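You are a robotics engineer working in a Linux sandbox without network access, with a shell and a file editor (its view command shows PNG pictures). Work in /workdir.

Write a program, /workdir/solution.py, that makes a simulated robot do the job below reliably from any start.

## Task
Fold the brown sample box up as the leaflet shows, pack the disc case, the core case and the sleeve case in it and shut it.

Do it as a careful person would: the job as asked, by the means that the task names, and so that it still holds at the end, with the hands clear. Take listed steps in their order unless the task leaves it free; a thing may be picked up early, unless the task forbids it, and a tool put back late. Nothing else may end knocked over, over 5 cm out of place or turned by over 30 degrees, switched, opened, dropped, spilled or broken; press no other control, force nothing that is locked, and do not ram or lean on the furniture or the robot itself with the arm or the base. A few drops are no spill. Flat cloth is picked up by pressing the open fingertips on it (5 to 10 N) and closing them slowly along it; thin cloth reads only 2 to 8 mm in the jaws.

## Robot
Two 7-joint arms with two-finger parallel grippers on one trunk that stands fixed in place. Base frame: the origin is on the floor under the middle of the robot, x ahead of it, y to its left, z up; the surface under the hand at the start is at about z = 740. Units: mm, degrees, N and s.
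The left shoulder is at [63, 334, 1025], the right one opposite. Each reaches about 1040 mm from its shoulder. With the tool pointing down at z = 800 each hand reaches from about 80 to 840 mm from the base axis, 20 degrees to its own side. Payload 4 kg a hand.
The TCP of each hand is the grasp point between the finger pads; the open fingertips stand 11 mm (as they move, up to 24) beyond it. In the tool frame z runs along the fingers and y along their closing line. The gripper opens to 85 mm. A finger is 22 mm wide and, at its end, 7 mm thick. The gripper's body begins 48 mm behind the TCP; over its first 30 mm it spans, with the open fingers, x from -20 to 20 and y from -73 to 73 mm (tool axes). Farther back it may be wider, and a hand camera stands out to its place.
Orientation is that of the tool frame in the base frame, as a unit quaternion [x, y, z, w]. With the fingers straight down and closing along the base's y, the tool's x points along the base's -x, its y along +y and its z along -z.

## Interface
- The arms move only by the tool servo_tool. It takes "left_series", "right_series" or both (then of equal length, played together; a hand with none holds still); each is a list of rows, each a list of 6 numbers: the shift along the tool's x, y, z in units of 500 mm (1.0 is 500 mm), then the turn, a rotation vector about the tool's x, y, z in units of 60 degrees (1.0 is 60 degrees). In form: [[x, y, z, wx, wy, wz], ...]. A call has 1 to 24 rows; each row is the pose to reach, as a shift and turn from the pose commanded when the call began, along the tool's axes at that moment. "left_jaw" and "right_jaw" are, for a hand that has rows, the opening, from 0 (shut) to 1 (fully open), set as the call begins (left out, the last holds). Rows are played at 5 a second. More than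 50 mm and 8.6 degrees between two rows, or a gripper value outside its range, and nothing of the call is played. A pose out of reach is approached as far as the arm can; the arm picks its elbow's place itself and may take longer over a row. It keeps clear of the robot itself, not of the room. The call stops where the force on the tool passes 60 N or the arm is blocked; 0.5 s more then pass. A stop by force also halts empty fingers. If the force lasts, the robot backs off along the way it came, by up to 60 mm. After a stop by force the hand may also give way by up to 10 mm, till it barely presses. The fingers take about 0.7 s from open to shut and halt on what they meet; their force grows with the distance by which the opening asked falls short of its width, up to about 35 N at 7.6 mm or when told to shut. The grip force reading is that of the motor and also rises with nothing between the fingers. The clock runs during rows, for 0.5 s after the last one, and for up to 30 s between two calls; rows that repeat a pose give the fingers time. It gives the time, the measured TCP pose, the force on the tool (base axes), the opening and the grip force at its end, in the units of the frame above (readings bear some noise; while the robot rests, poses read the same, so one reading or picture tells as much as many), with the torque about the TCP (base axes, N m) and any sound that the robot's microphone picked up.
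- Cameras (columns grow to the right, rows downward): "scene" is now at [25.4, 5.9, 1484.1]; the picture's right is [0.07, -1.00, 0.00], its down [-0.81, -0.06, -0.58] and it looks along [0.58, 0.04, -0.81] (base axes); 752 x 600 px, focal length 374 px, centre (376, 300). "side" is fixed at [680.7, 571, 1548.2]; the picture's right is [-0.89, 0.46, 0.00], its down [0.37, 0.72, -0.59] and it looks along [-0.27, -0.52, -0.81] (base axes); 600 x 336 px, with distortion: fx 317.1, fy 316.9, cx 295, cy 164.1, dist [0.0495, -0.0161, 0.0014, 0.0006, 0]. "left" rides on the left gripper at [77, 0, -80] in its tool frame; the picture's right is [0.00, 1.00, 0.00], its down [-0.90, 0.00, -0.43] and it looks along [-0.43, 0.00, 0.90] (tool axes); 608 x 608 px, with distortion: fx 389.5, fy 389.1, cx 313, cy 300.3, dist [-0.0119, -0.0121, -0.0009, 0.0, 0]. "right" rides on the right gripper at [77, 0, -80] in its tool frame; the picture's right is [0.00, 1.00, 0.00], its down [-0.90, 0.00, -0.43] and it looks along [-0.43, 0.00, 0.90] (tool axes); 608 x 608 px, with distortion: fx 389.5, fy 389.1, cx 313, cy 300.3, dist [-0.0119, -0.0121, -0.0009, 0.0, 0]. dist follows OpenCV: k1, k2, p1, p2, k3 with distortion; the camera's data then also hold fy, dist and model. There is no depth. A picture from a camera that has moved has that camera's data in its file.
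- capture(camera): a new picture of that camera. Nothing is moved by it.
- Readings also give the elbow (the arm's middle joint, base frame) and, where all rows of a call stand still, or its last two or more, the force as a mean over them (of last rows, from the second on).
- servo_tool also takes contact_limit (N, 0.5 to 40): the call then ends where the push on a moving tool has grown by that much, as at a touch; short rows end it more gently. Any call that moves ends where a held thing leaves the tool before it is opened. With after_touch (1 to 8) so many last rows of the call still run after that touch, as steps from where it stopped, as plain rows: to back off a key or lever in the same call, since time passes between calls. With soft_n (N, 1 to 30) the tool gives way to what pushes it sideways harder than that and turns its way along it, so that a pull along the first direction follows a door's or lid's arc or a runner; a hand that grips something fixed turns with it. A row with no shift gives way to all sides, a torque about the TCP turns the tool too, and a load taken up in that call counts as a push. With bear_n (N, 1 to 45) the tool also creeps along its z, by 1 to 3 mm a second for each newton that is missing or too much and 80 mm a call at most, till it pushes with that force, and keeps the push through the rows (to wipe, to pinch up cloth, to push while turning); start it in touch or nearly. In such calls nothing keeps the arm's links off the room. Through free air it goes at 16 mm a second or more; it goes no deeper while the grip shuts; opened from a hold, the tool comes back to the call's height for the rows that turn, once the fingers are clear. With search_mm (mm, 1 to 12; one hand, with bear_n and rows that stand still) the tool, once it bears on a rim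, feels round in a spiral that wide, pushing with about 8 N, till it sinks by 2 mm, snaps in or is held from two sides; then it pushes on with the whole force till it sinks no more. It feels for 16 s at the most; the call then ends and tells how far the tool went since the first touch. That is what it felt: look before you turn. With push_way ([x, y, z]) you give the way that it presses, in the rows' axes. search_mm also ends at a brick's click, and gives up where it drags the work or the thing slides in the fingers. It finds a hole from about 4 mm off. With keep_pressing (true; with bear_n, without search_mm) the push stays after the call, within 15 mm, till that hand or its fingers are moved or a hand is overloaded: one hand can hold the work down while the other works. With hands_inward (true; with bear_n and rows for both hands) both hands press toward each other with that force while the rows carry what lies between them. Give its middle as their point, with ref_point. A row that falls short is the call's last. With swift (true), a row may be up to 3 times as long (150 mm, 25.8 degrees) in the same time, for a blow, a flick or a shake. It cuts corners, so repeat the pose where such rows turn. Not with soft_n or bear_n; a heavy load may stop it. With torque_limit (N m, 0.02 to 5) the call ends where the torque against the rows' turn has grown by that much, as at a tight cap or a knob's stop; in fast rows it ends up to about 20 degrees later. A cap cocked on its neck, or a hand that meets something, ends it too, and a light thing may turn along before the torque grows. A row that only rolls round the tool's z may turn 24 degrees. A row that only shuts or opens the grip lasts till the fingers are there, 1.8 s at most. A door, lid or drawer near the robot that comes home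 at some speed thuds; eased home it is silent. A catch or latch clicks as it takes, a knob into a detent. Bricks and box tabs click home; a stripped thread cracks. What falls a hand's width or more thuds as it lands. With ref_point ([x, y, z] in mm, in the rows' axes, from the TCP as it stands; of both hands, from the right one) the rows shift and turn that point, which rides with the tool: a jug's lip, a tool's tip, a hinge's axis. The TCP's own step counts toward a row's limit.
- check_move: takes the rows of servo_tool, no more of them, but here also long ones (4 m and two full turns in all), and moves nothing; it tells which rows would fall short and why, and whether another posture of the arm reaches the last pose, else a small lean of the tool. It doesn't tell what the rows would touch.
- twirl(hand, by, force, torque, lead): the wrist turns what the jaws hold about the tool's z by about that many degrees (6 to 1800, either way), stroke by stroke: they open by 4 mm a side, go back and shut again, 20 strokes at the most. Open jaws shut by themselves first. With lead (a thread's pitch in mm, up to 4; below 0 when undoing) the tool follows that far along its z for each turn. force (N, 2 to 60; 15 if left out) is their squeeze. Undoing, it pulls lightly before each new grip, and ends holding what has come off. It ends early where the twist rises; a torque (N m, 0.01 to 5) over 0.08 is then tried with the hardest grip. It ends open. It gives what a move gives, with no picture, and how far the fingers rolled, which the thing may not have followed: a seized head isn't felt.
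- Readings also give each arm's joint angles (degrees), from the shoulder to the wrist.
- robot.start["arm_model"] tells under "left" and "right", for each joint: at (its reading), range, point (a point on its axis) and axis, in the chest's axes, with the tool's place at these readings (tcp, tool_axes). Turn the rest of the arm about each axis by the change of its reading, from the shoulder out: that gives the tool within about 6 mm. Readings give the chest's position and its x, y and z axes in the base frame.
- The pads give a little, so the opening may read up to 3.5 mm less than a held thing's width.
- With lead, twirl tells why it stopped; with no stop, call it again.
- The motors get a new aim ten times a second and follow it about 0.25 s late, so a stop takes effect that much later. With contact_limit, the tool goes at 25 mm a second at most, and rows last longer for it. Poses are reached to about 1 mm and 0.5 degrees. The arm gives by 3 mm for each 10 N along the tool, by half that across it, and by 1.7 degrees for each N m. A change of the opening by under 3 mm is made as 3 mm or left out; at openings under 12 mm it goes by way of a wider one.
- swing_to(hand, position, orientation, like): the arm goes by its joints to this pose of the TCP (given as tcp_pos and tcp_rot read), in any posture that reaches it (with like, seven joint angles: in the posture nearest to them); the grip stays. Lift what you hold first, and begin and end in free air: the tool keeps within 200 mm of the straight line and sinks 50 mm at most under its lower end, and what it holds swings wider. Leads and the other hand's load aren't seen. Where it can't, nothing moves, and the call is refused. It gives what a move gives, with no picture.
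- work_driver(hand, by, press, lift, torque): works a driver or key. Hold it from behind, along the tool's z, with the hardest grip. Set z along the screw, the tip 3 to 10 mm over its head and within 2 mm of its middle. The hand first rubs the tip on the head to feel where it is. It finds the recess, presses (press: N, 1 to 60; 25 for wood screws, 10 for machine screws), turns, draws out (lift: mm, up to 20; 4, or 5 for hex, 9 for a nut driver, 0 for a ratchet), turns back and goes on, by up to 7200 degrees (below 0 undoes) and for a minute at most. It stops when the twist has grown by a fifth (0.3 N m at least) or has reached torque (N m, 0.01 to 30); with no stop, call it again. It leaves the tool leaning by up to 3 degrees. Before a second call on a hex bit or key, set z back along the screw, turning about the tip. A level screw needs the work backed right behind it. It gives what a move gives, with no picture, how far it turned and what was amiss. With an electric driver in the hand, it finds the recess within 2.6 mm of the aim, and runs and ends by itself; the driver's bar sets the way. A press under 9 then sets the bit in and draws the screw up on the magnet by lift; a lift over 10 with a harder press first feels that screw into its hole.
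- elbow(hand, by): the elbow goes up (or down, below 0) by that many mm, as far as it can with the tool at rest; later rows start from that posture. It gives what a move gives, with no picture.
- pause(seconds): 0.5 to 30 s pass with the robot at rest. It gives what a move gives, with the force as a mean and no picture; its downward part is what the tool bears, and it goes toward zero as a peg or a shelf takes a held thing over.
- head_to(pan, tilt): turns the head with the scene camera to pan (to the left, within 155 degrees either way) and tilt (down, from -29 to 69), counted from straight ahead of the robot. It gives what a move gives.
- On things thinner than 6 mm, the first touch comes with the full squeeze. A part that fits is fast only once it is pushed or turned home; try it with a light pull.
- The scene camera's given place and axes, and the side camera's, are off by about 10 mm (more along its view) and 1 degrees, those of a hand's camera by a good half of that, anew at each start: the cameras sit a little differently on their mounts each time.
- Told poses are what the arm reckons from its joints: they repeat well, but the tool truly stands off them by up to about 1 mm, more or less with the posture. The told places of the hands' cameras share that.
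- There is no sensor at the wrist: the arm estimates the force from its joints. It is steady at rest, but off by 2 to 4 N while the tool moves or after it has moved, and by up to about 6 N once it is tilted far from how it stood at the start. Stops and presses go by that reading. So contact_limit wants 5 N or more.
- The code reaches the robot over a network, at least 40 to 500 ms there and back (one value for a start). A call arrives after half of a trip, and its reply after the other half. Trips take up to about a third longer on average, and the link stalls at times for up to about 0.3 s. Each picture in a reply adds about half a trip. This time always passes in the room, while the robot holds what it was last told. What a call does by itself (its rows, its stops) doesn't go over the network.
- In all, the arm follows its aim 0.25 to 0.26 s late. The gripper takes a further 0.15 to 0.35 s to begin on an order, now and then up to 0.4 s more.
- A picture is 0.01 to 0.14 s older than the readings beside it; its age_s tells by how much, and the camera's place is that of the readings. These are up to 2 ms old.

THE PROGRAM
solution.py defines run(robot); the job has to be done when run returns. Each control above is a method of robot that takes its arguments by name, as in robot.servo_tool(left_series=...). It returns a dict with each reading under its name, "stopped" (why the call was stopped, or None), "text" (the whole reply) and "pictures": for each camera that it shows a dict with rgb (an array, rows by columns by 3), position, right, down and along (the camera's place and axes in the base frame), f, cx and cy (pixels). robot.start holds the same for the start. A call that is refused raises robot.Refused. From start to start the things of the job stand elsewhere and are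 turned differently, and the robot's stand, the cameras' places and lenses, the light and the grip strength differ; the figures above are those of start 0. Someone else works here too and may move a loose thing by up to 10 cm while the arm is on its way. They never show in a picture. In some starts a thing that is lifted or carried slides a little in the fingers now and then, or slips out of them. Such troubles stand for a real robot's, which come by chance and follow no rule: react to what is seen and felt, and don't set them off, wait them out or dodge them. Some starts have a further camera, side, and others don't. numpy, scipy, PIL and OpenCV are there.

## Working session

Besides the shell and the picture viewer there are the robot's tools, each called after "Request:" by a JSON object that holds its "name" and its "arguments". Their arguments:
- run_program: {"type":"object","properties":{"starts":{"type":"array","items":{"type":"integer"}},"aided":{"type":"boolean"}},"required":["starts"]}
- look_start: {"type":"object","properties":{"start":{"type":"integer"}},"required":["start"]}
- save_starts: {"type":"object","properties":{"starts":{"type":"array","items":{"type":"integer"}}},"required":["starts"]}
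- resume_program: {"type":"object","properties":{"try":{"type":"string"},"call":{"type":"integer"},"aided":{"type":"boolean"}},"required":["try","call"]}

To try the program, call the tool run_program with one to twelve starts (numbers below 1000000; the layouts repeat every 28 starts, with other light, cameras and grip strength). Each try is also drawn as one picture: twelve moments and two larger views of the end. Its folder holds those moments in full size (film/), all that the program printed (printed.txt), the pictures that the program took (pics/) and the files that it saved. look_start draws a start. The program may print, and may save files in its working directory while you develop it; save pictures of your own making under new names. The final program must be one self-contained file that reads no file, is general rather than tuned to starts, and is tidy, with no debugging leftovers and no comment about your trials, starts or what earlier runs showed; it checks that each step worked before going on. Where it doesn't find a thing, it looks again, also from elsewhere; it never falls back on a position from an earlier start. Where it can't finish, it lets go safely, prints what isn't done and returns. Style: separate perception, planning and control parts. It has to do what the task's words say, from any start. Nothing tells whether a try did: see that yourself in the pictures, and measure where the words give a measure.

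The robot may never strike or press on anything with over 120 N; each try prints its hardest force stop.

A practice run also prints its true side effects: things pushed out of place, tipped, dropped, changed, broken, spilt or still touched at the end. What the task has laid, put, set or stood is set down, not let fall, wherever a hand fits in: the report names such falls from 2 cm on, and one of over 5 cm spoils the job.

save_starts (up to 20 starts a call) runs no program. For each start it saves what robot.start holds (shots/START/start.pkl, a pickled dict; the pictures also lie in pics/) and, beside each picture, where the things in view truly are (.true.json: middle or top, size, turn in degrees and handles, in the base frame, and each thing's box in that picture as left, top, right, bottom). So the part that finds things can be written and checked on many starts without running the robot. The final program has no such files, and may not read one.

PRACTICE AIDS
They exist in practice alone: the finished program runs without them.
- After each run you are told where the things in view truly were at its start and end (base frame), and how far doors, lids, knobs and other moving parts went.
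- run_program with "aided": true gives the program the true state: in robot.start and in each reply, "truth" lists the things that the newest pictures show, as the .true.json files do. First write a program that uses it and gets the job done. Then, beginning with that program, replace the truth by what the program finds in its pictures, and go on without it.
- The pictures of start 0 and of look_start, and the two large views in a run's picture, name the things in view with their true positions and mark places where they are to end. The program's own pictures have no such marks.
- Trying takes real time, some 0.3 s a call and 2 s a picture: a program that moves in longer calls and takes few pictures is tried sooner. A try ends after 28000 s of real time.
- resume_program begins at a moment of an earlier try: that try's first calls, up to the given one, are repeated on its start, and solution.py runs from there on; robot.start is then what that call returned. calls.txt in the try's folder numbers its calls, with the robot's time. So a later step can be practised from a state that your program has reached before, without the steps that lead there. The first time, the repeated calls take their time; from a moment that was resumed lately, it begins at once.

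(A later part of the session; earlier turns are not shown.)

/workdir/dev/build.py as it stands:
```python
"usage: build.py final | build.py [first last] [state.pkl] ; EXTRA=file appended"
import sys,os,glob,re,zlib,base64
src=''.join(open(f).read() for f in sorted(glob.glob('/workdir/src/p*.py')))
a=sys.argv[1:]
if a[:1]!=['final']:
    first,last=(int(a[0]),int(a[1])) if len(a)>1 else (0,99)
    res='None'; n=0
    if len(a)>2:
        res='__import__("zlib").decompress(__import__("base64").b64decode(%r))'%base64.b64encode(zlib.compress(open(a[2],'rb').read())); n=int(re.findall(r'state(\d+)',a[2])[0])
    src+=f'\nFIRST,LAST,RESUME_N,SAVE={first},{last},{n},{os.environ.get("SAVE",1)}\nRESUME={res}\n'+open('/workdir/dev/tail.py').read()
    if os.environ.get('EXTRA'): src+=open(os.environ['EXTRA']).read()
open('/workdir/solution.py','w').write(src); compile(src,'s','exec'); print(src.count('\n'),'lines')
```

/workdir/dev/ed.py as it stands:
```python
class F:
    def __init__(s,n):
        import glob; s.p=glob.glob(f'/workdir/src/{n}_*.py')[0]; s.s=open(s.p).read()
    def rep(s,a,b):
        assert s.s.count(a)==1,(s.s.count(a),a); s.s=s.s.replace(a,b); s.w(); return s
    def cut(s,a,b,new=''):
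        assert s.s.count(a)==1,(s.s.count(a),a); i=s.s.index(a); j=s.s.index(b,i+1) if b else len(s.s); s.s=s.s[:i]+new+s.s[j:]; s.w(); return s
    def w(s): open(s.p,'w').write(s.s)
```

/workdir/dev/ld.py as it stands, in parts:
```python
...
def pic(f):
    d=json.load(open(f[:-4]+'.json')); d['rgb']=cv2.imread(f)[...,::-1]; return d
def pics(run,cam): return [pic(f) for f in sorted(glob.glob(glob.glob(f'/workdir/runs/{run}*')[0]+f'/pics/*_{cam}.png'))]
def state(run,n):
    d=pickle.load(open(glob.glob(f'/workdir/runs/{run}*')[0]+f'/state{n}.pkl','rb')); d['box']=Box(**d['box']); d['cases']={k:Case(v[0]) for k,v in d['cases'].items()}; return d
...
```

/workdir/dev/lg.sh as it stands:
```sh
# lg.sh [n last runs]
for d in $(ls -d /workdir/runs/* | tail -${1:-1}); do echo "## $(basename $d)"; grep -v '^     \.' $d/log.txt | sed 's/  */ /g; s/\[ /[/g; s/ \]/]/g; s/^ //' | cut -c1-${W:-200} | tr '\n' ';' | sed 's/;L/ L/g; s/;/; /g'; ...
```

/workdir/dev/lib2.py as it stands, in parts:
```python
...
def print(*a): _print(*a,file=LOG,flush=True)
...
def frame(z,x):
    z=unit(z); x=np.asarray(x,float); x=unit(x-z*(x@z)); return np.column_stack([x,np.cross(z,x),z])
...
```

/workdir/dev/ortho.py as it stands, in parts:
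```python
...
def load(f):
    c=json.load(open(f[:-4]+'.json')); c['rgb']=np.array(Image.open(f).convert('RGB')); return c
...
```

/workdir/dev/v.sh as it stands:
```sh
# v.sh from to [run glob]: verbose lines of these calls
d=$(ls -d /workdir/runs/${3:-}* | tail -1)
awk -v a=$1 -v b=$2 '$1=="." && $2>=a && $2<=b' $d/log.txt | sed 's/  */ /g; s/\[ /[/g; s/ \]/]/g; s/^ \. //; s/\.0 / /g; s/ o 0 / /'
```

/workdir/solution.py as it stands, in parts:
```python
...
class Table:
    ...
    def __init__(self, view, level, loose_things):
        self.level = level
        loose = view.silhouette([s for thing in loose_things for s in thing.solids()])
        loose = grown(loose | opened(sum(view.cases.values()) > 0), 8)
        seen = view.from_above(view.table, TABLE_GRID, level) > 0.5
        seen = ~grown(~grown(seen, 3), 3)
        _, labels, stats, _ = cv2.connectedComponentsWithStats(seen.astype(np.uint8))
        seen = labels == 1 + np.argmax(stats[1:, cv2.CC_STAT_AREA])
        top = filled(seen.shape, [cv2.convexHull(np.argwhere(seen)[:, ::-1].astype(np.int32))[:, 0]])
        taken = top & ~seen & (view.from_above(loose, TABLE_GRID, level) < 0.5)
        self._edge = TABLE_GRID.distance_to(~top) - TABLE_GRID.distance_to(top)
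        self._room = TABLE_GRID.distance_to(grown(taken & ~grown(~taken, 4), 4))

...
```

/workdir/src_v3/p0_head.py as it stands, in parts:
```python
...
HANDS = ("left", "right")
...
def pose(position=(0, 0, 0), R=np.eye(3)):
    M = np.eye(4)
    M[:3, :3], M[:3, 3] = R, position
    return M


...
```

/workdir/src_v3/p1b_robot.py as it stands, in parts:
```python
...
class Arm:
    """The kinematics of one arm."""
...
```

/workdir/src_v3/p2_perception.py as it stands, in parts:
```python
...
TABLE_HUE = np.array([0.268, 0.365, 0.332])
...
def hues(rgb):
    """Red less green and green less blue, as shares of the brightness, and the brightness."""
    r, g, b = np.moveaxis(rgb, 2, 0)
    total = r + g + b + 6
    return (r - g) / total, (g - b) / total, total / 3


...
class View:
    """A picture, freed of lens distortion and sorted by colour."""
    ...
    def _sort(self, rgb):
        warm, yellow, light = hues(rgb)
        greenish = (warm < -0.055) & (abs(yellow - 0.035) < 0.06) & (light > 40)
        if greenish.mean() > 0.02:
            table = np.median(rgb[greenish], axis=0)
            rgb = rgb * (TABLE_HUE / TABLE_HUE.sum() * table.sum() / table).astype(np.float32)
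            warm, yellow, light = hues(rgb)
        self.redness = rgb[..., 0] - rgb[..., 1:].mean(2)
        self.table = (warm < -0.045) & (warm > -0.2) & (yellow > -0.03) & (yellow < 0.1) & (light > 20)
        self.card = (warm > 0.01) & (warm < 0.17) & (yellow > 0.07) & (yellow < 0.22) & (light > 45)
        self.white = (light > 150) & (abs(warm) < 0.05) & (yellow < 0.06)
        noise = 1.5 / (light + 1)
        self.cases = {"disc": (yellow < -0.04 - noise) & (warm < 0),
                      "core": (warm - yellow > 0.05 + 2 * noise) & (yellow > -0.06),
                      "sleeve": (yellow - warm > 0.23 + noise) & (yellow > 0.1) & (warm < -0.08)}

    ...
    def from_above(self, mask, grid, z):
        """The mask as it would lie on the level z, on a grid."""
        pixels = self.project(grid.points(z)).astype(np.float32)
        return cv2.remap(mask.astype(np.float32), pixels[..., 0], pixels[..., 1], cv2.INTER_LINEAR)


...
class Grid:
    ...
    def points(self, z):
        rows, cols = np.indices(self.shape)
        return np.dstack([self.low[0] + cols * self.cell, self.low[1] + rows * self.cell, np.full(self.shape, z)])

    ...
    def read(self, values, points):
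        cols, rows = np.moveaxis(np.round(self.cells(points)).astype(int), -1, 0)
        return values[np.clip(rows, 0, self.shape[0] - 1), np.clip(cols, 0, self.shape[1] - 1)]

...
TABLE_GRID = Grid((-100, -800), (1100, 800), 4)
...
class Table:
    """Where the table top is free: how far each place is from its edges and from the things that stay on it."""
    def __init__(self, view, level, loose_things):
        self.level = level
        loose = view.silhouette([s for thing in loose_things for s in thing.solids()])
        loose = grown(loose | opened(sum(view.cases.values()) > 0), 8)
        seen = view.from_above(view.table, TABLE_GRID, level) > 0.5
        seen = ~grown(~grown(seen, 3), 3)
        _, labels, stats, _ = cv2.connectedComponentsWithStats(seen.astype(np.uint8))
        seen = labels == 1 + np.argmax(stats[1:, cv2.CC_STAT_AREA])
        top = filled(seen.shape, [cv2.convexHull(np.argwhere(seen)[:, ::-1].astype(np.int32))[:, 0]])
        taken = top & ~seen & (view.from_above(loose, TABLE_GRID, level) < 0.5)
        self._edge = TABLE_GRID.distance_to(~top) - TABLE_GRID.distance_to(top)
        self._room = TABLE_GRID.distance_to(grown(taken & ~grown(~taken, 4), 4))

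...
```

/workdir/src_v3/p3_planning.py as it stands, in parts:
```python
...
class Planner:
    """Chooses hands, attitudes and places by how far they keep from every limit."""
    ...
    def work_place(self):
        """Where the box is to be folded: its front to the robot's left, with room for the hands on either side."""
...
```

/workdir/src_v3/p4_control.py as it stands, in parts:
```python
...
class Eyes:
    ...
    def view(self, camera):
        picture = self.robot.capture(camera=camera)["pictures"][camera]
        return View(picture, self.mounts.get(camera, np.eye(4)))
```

View /workdir/runs/063_start2041/film.png

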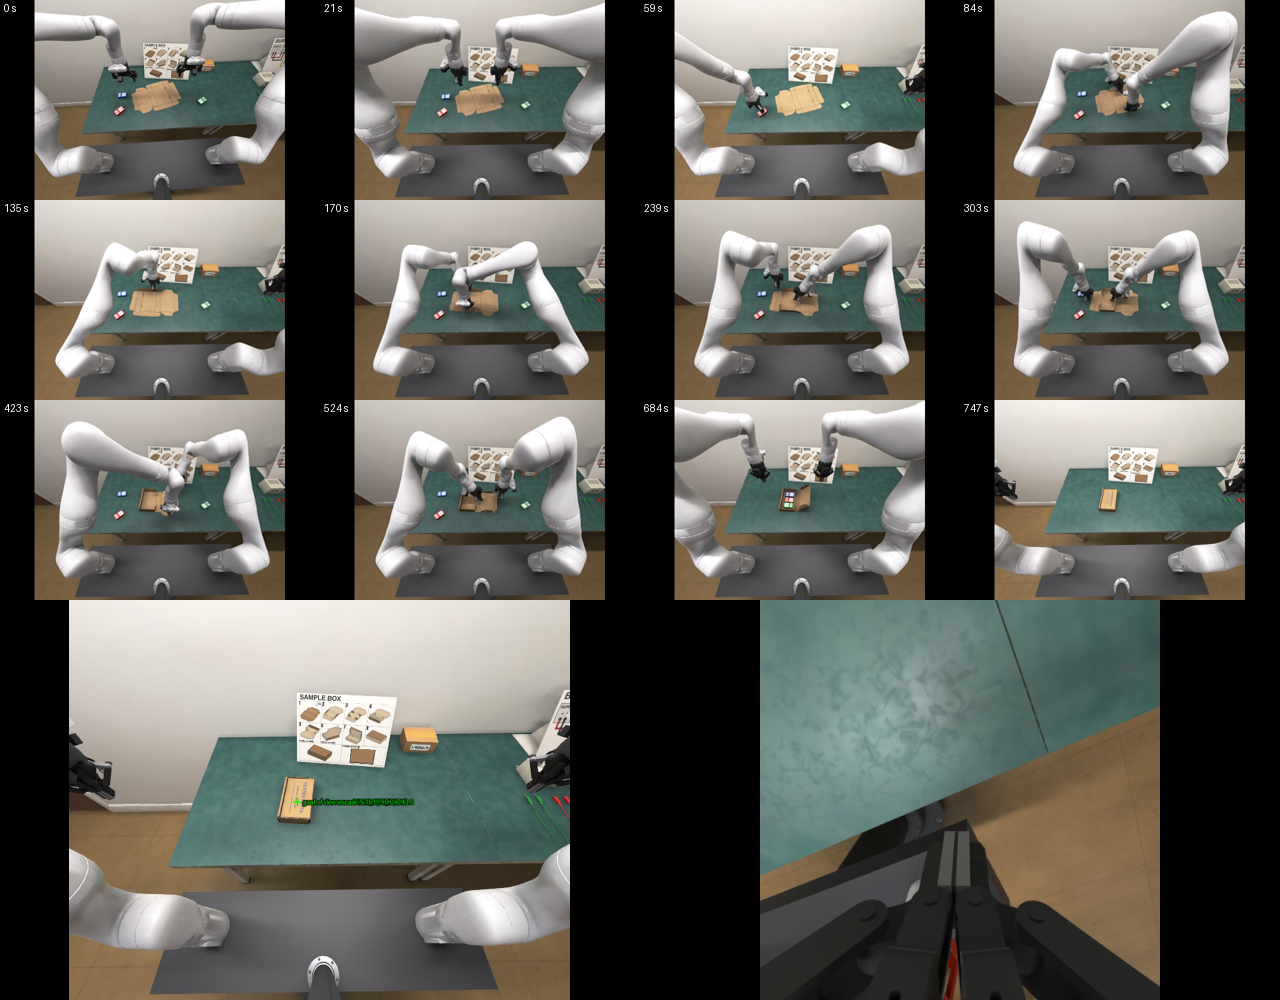

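```bash
cd /workdir && python3 dev/build.py
```

```text
1946 lines
```

Request:
{"name": "run_program", "arguments": {"starts": [2041], "aided": true}}

```text
start 2041: the program ran to its end; ended at 718 s after 281 calls; force stops 0; side effects: none; picture: runs/064_start2041/film.png
truly, at the start (base frame, mm): brown sample box middle [552.0, -38.0, 741.0], turned 15.0 degrees; disc case middle [556.0, 297.0, 750.0], turned -176.0 degrees; brown sample box inside top [551.0, -37.0, 743.0], turned 15.0 degrees; core case middle [406.0, 299.0, 750.0], turned -138.0 degrees; sleeve case middle [457.0, -368.0, 750.0], turned 30.0 degrees; brown sample box lid flap middle [490.0, 185.0, 741.0], turned to 0.0 degrees (shut 90.0, open 0.0); brown sample box lid middle [510.0, 115.0, 741.0], turned to -0.0 degrees (shut 90.0, open 0.0); brown sample box right lid wing middle [617.0, 147.0, 741.0], turned to 0.0 degrees (shut 90.0, open 0.0); brown sample box left front ear middle [457.0, -152.0, 741.0], turned to -0.0 degrees (shut 90.0, open 0.0); brown sample box inner wall middle [586.0, -163.0, 741.0], turned to 0.0 degrees (shut 90.0, open 0.0); brown sample box left lid wing middle [401.0, 88.0, 741.0], turned to 0.0 degrees (shut 90.0, open 0.0); brown sample box back wall middle [530.0, 41.0, 741.0], turned to -0.0 degrees (shut 90.0, open 0.0); brown sample box wall top middle [580.0, -141.0, 741.0], turned to -0.0 degrees (shut 90.0, open 0.0); brown sample box front wall middle [574.0, -118.0, 741.0], turned to -0.0 degrees (shut 90.0, open 0.0); brown sample box right back ear middle [648.0, 72.0, 741.0], turned to 0.0 degrees (shut 90.0, open 0.0); brown sample box left side middle [434.0, -71.0, 741.0], turned to 0.0 degrees (shut 90.0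, open 0.0)
truly, at the end (base frame, mm): brown sample box middle [516.0, 98.0, 741.0], turned 175.0 degrees; disc case middle [574.0, 88.0, 753.0], turned 175.0 degrees; brown sample box inside top [516.0, 96.0, 743.0], turned 175.0 degrees; core case middle [519.0, 93.0, 753.0], turned 175.0 degrees; sleeve case middle [463.0, 98.0, 753.0], turned -5.0 degrees
truly, parts that move: brown sample box lid flap turns from 90 (shut) to 0 (open) degrees: 0 at the start, 0 to 100.7 on the way, 85.8 at the end; brown sample box lid turns from 90 (shut) to 0 (open) degrees: -0 at the start, -0.1 to 93.8 on the way, 93.8 at the end; brown sample box right lid wing turns from 90 (shut) to 0 (open) degrees: 0 at the start, 0 to 172 on the way, 97.6 at the end; brown sample box left front ear turns from 90 (shut) to 0 (open) degrees: -0 at the start, -24.1 to 158.1 on the way, 89.5 at the end; brown sample box inner wall turns from 90 (shut) to 0 (open) degrees: 0 at the start, 0 to 135.6 on the way, 103.5 at the end; brown sample box left lid wing turns from 90 (shut) to 0 (open) degrees: 0 at the start, 0 to 172 on the way, 96.1 at the end; brown sample box back wall turns from 90 (shut) to 0 (open) degrees: -0 at the start, -0.4 to 90.6 on the way, 87.7 at the end; brown sample box wall top turns from 90 (shut) to 0 (open) degrees: -0 at the start, -0 to 80.4 on the way, 75.1 at the end
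The box is folded, packed and shut.
```

```bash
cd /workdir && python3 dev/build.py final; W=140 bash dev/lg.sh 1; cat > dev/t21.py <<'E'
exec(open('/workdir/dev/ld.py').read())
run=sys.argv[1]; st=state(run,int(sys.argv[2])); p=pics(run,'scene')[-1 if len(sys.argv)<4 else int(sys.argv[3])]
v=View(p,st['mounts']['scene']); t=st['table']
a=np.ascontiguousarray(p['rgb']).copy(); b=a.copy(); b[v.table]=(0,255,0)
m=np.zeros((*TABLE_GRID.shape,3),np.uint8); m[t['_edge']>0]=(0,120,0); m[t['_room']<1]=(255,0,0)
m=cv2.resize(m.transpose(1,0,2)[::-1,::-1],(533,400),interpolation=cv2.INTER_NEAREST)
cv2.imwrite('/workdir/pics/m.png',np.hstack([cv2.resize(b,(501,400)),m])[...,::-1])
E
python3 dev/t21.py 064_start2041 $(grep -o '^S[0-9]*' runs/064_start2041/log.txt | tr -d S)
```

```text
1833 lines
## 064_start2041
goal [515. 95. 739.9] 176; S13 box[551 -39]15 d[556 296] c[407 299] s[454 -369]; >carry disc l44 L27 d[589 336]; >carry core l44 L41 c[382 320]; >r:LS L55 LS86; >slide; l c0.5 L64 box[515 96]176 LS87; >r:RS L80 RS86; >l:5; >l:5 L96 RS80 LS79 RF82 LF82; >r:5; >r:5 L112 RS79 LS79 RB85 LB82; >l:IN L126 IN82; >close_front; !145 press/_seat_tabs CLICK L151 FW89 IN99; >l:RW L167 RW99; >r:LW c1.5,0.4,0.0 L183 LW96; >r:FL L196 FL53; >r:LW L208 BW19; >raise_back L218 BW42 LID6; >carry disc l74; HELD [-3.2 0.] 0 L232 BW43 LID5 d[573 86]; >carry core l74; HELD [-4.6 6.1] 0 L246 BW42 LID6 c[518 91]; >carry sleeve r74 L261 BW42 LID6 s[461 96]; >close_lid L280 BW89 LID91 FL89; END n=281 t=718 r310; 
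```

View /workdir/pics/m.png

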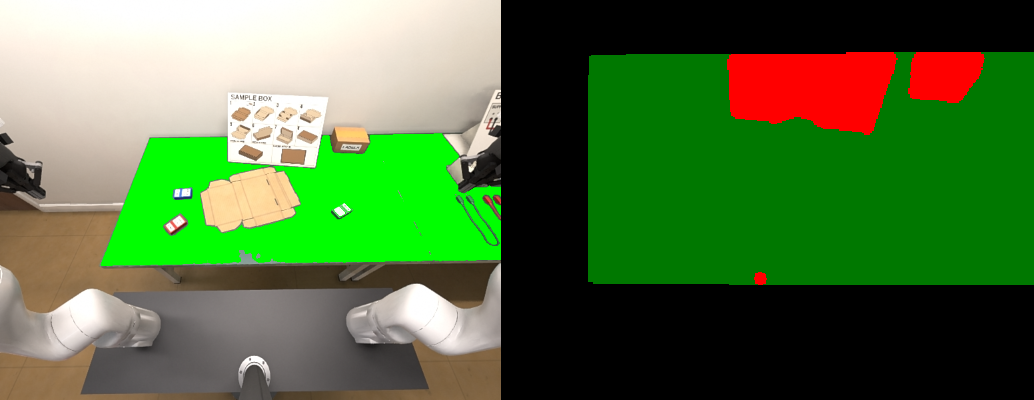

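```bash
cd /workdir; sed -n 127,143p runs/063_start2041/calls.txt | awk '{printf "%s@%s ",$1,$2}'; echo; sed -n 127,147p runs/064_start2041/calls.txt | awk '{printf "%s@%s ",$1,$2}'; echo; bash dev/v.sh 133 145 064 | sed 's/ q .*//' | cut -c1-120; cat > dev/t22.py <<'E'
exec(open('/workdir/dev/ld.py').read())
for d in sorted(glob.glob('/workdir/runs/05[5]_*')+glob.glob('/workdir/runs/06[0124]_*')):
    run=os.path.basename(d); n=int(re.search(r'^S(\d+)',open(d+'/log.txt').read(),re.M)[1])
    st=pickle.load(open(d+f'/state{n}.pkl','rb')); t=st['table']
    k,lab,stats,cen=cv2.connectedComponentsWithStats((t['_room']<1).astype(np.uint8))
    out=[(int(c[0]*4-100),int(c[1]*4-800),int(s[4]*16)) for s,c in zip(stats[1:],cen[1:]) if c[0]*4-100<600 and abs(c[1]*4-800)<560]
    if out: print(run,out,st['goal'][:2,3])
st=state('064_start2041',13); p=pics('064_start2041','scene')[-1]
rgb=cv2.GaussianBlur(p['rgb'].astype(np.float32),(0,0),.8); w,y,l=hues(rgb); g=(w<-0.055)&(abs(y-.035)<.06)&(l>40); tb=np.median(rgb[g],0); rgb=rgb*(TABLE_HUE/TABLE_HUE.sum()*tb.sum()/tb); w,y,l=hues(rgb)
for n,(r,c) in dict(glare=(385,370),table=(350,480),leaflet=(240,400),wall=(100,300)).items(): print(n,[round(float(np.median(a[r-4:r+4,c-4:c+4])),3) for a in (w,y,l)])
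E
python3 dev/t22.py
```

```text
127@333.0 128@335.3 129@336.7 130@339.0 131@343.4 132@344.9 133@347.1 134@348.9 135@353.6 136@358.1 137@360.1 138@363.0 139@364.8 140@366.5 141@368.9 142@372.6 143@372.9 
127@331.9 128@334.4 129@335.9 130@338.3 131@342.8 132@344.3 133@346.5 134@348.4 135@353.0 136@357.5 137@360.0 138@361.9 139@363.8 140@366.4 141@368.7 142@371.1 143@373.9 144@376.1 145@378.2 146@381.0 147@383.7 
133 346.5 grip/_raise_front l tip [-35. -88.5 56.6] e [0.1 0.1 0.9] F [1 1 -1] o 38.1
134 348.4 _raise_front/close_front l tip [-35.5 -81.8 89.9] e [-0.4 -0.7 0.] F [0 2 0] o 38.1
135 353 close_front/action l tip [-48.1 -71.4 42.1] e [-0.1 -1.7 -0.6] F [-4 -5 -2] o 25.5
136 357.5 close_front/action l tip [-50. -49.5 23.7] e [-1.9 1.1 8.1] F [1 2 13] o 25.8
137 360 close_front/action l tip [-50.1 -54.1 15.1] e [-1.9 4.2 6.1] F [-1 5 10] o 16.3
138 361.9 close_front/action l tip [-48.3 -54.5 9.5] e [-0.3 1.7 0.5] F [0 5 2] o 16.3
139 363.8 leave/close_front r tip [47.6 50.9 25.1] e [-0.5 0. 0.2] F [-1 -1 -2]
140 366.4 _seat_tabs/close_front r tip [69.6 -55.2 63.] e [-0.3 -0.1 -0.1] F [-2 0 -1]
141 368.7 _seat_tabs/close_front l tip [-48.5 -58.2 9.2] e [-0.6 -1.3 0.2] F [2 -1 3] o 12.9
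142 371.1 press/_seat_tabs r tip [69.7 -54.3 44.9] e [-5.4 -7.5 26.2] F [-1 1 32]
143 373.9 _seat_tabs/close_front l tip [-48.7 -59.1 9.7] e [-0.7 -2.2 0.7] F [1 2 2] o 16
143 373.9 _seat_tabs/close_front r tip [69.1 -55.1 48.5] e [-0.9 -0.1 -0.5] F [-2 -1 -2]
144 376.1 _seat_tabs/close_front l tip [-48.5 -59.1 9.] e [-0.5 -2.2 0.] F [-1 -1 1] o 9.2
145 378.2 press/_seat_tabs r tip [69.5 -54.1 43.9] e [-5.7 -7.6 25.] F [-1 1 29]
064_start2041 [(265, 22, 1168)] [515.  95.]
glare [-0.044, 0.018, 147.236]
table [-0.075, 0.028, 122.338]
leaflet [0.008, 0.016, 253.676]
wall [0.022, 0.021, 245.959]
```

```bash
cd /workdir && python3 - <<'E'
exec(open('/workdir/dev/ed.py').read())
F('p2').rep('''        self.card = (warm > 0.01)''','''        self.glare = (warm < -0.025) & (abs(yellow - 0.02) < 0.02) & (light > 110)
        self.card = (warm > 0.01)''').rep('''view.from_above(view.table, TABLE_GRID, level) > 0.5''','''view.from_above(view.table | view.glare, TABLE_GRID, level) > 0.5''')
E
cat > dev/t23.py <<'E'
exec(open('/workdir/dev/ld.py').read())
d0=pickle.load(open('/workdir/shots/100/start.pkl','rb')); chest=pose(d0['chest position'],np.transpose(d0['chest axes'])); arms={h:Arm(d0['arm_model'][h],chest) for h in HANDS}
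N=0
for d in sorted(glob.glob('/workdir/runs/05[5]_*')+glob.glob('/workdir/runs/06[0124]_*')):
    run=os.path.basename(d); n=int(re.search(r'^S(\d+)',open(d+'/log.txt').read(),re.M)[1]); st=state(run,n)
    f=[f for f in sorted(glob.glob(d+'/pics/*_scene.png')) if not os.path.basename(f).startswith('000')][0]
    v=View(pic(f),st['mounts']['scene']); things=[st['box'],*st['cases'].values()]; z=st['box'].frame[2,3]
    new=Table(v,z,things); v.glare[:]=False; old=Table(v,z,things); N+=1
    P=TABLE_GRID.points(z); m=(P[...,0]>150)&(P[...,0]<750)&(abs(P[...,1])<550)&(old._edge>-20)
    de=abs(np.minimum(new._edge,60)-np.minimum(old._edge,60))[m].max(); dr=(np.minimum(new._room,80)-np.minimum(old._room,80))[m]
    if de>6 or abs(dr).max()>10: print(run,'edge',de.round(),'room',dr.min().round(),dr.max().round(),Planner(arms,old).work_place()[:2,3],Planner(arms,new).work_place()[:2,3])
print(N)
E
python3 dev/t23.py
```

```text
055_start19 edge 8.0 room 0.0 4.0 [430.  55.] [430.  55.]
055_start22 edge 8.0 room 0.0 8.0 [430.  55.] [430.  55.]
055_start25 edge 8.0 room 0.0 6.0 [430.  55.] [430.  55.]
055_start27 edge 8.0 room 0.0 4.0 [430.  55.] [430.  55.]
055_start5 edge 8.0 room 0.0 3.0 [465.  55.] [465.  55.]
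060_start2018 edge 8.0 room 0.0 4.0 [430.  55.] [430.  55.]
060_start2019 edge 8.0 room 0.0 3.0 [465.  55.] [465.  55.]
061_start2021 edge 8.0 room 0.0 3.0 [465.  55.] [465.  55.]
061_start2024 edge 8.0 room 0.0 4.0 [465.  55.] [465.  55.]
061_start2026 edge 8.0 room 0.0 4.0 [430.  55.] [430.  55.]
061_start2028 edge 8.0 room 0.0 4.0 [410.  55.] [410.  55.]
061_start2030 edge 8.0 room 0.0 4.0 [430.  55.] [430.  55.]
062_start2031 edge 8.0 room 0.0 4.0 [430.  55.] [430.  55.]
062_start2034 edge 8.0 room 0.0 4.0 [430.  55.] [430.  55.]
062_start2035 edge 8.0 room 0.0 4.0 [430.  55.] [430.  55.]
062_start2036 edge 8.0 room 0.0 4.0 [390.  65.] [390.  55.]
064_start2041 edge 8.0 room 0.0 80.0 [515.  95.] [430.  55.]
33
```

```bash
cd /workdir && python3 - <<'E'
exec(open('/workdir/dev/ed.py').read())
F('p2').rep('''view.from_above(view.table | view.glare, TABLE_GRID, level) > 0.5''','''view.from_above(view.table, TABLE_GRID, level) > 0.5''').rep('''view.from_above(loose, TABLE_GRID, level) < 0.5''','''view.from_above(loose | view.glare, TABLE_GRID, level) < 0.5''')
E
python3 dev/t23.py; python3 dev/build.py final; md5sum solution.py; mkdir -p src_v4; cp src/* src_v4/
```

```text
064_start2041 edge 0.0 room 0.0 80.0 [515.  95.] [430.  55.]
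33
1834 lines
062af1facd807991de825eeb34470653  solution.py
```

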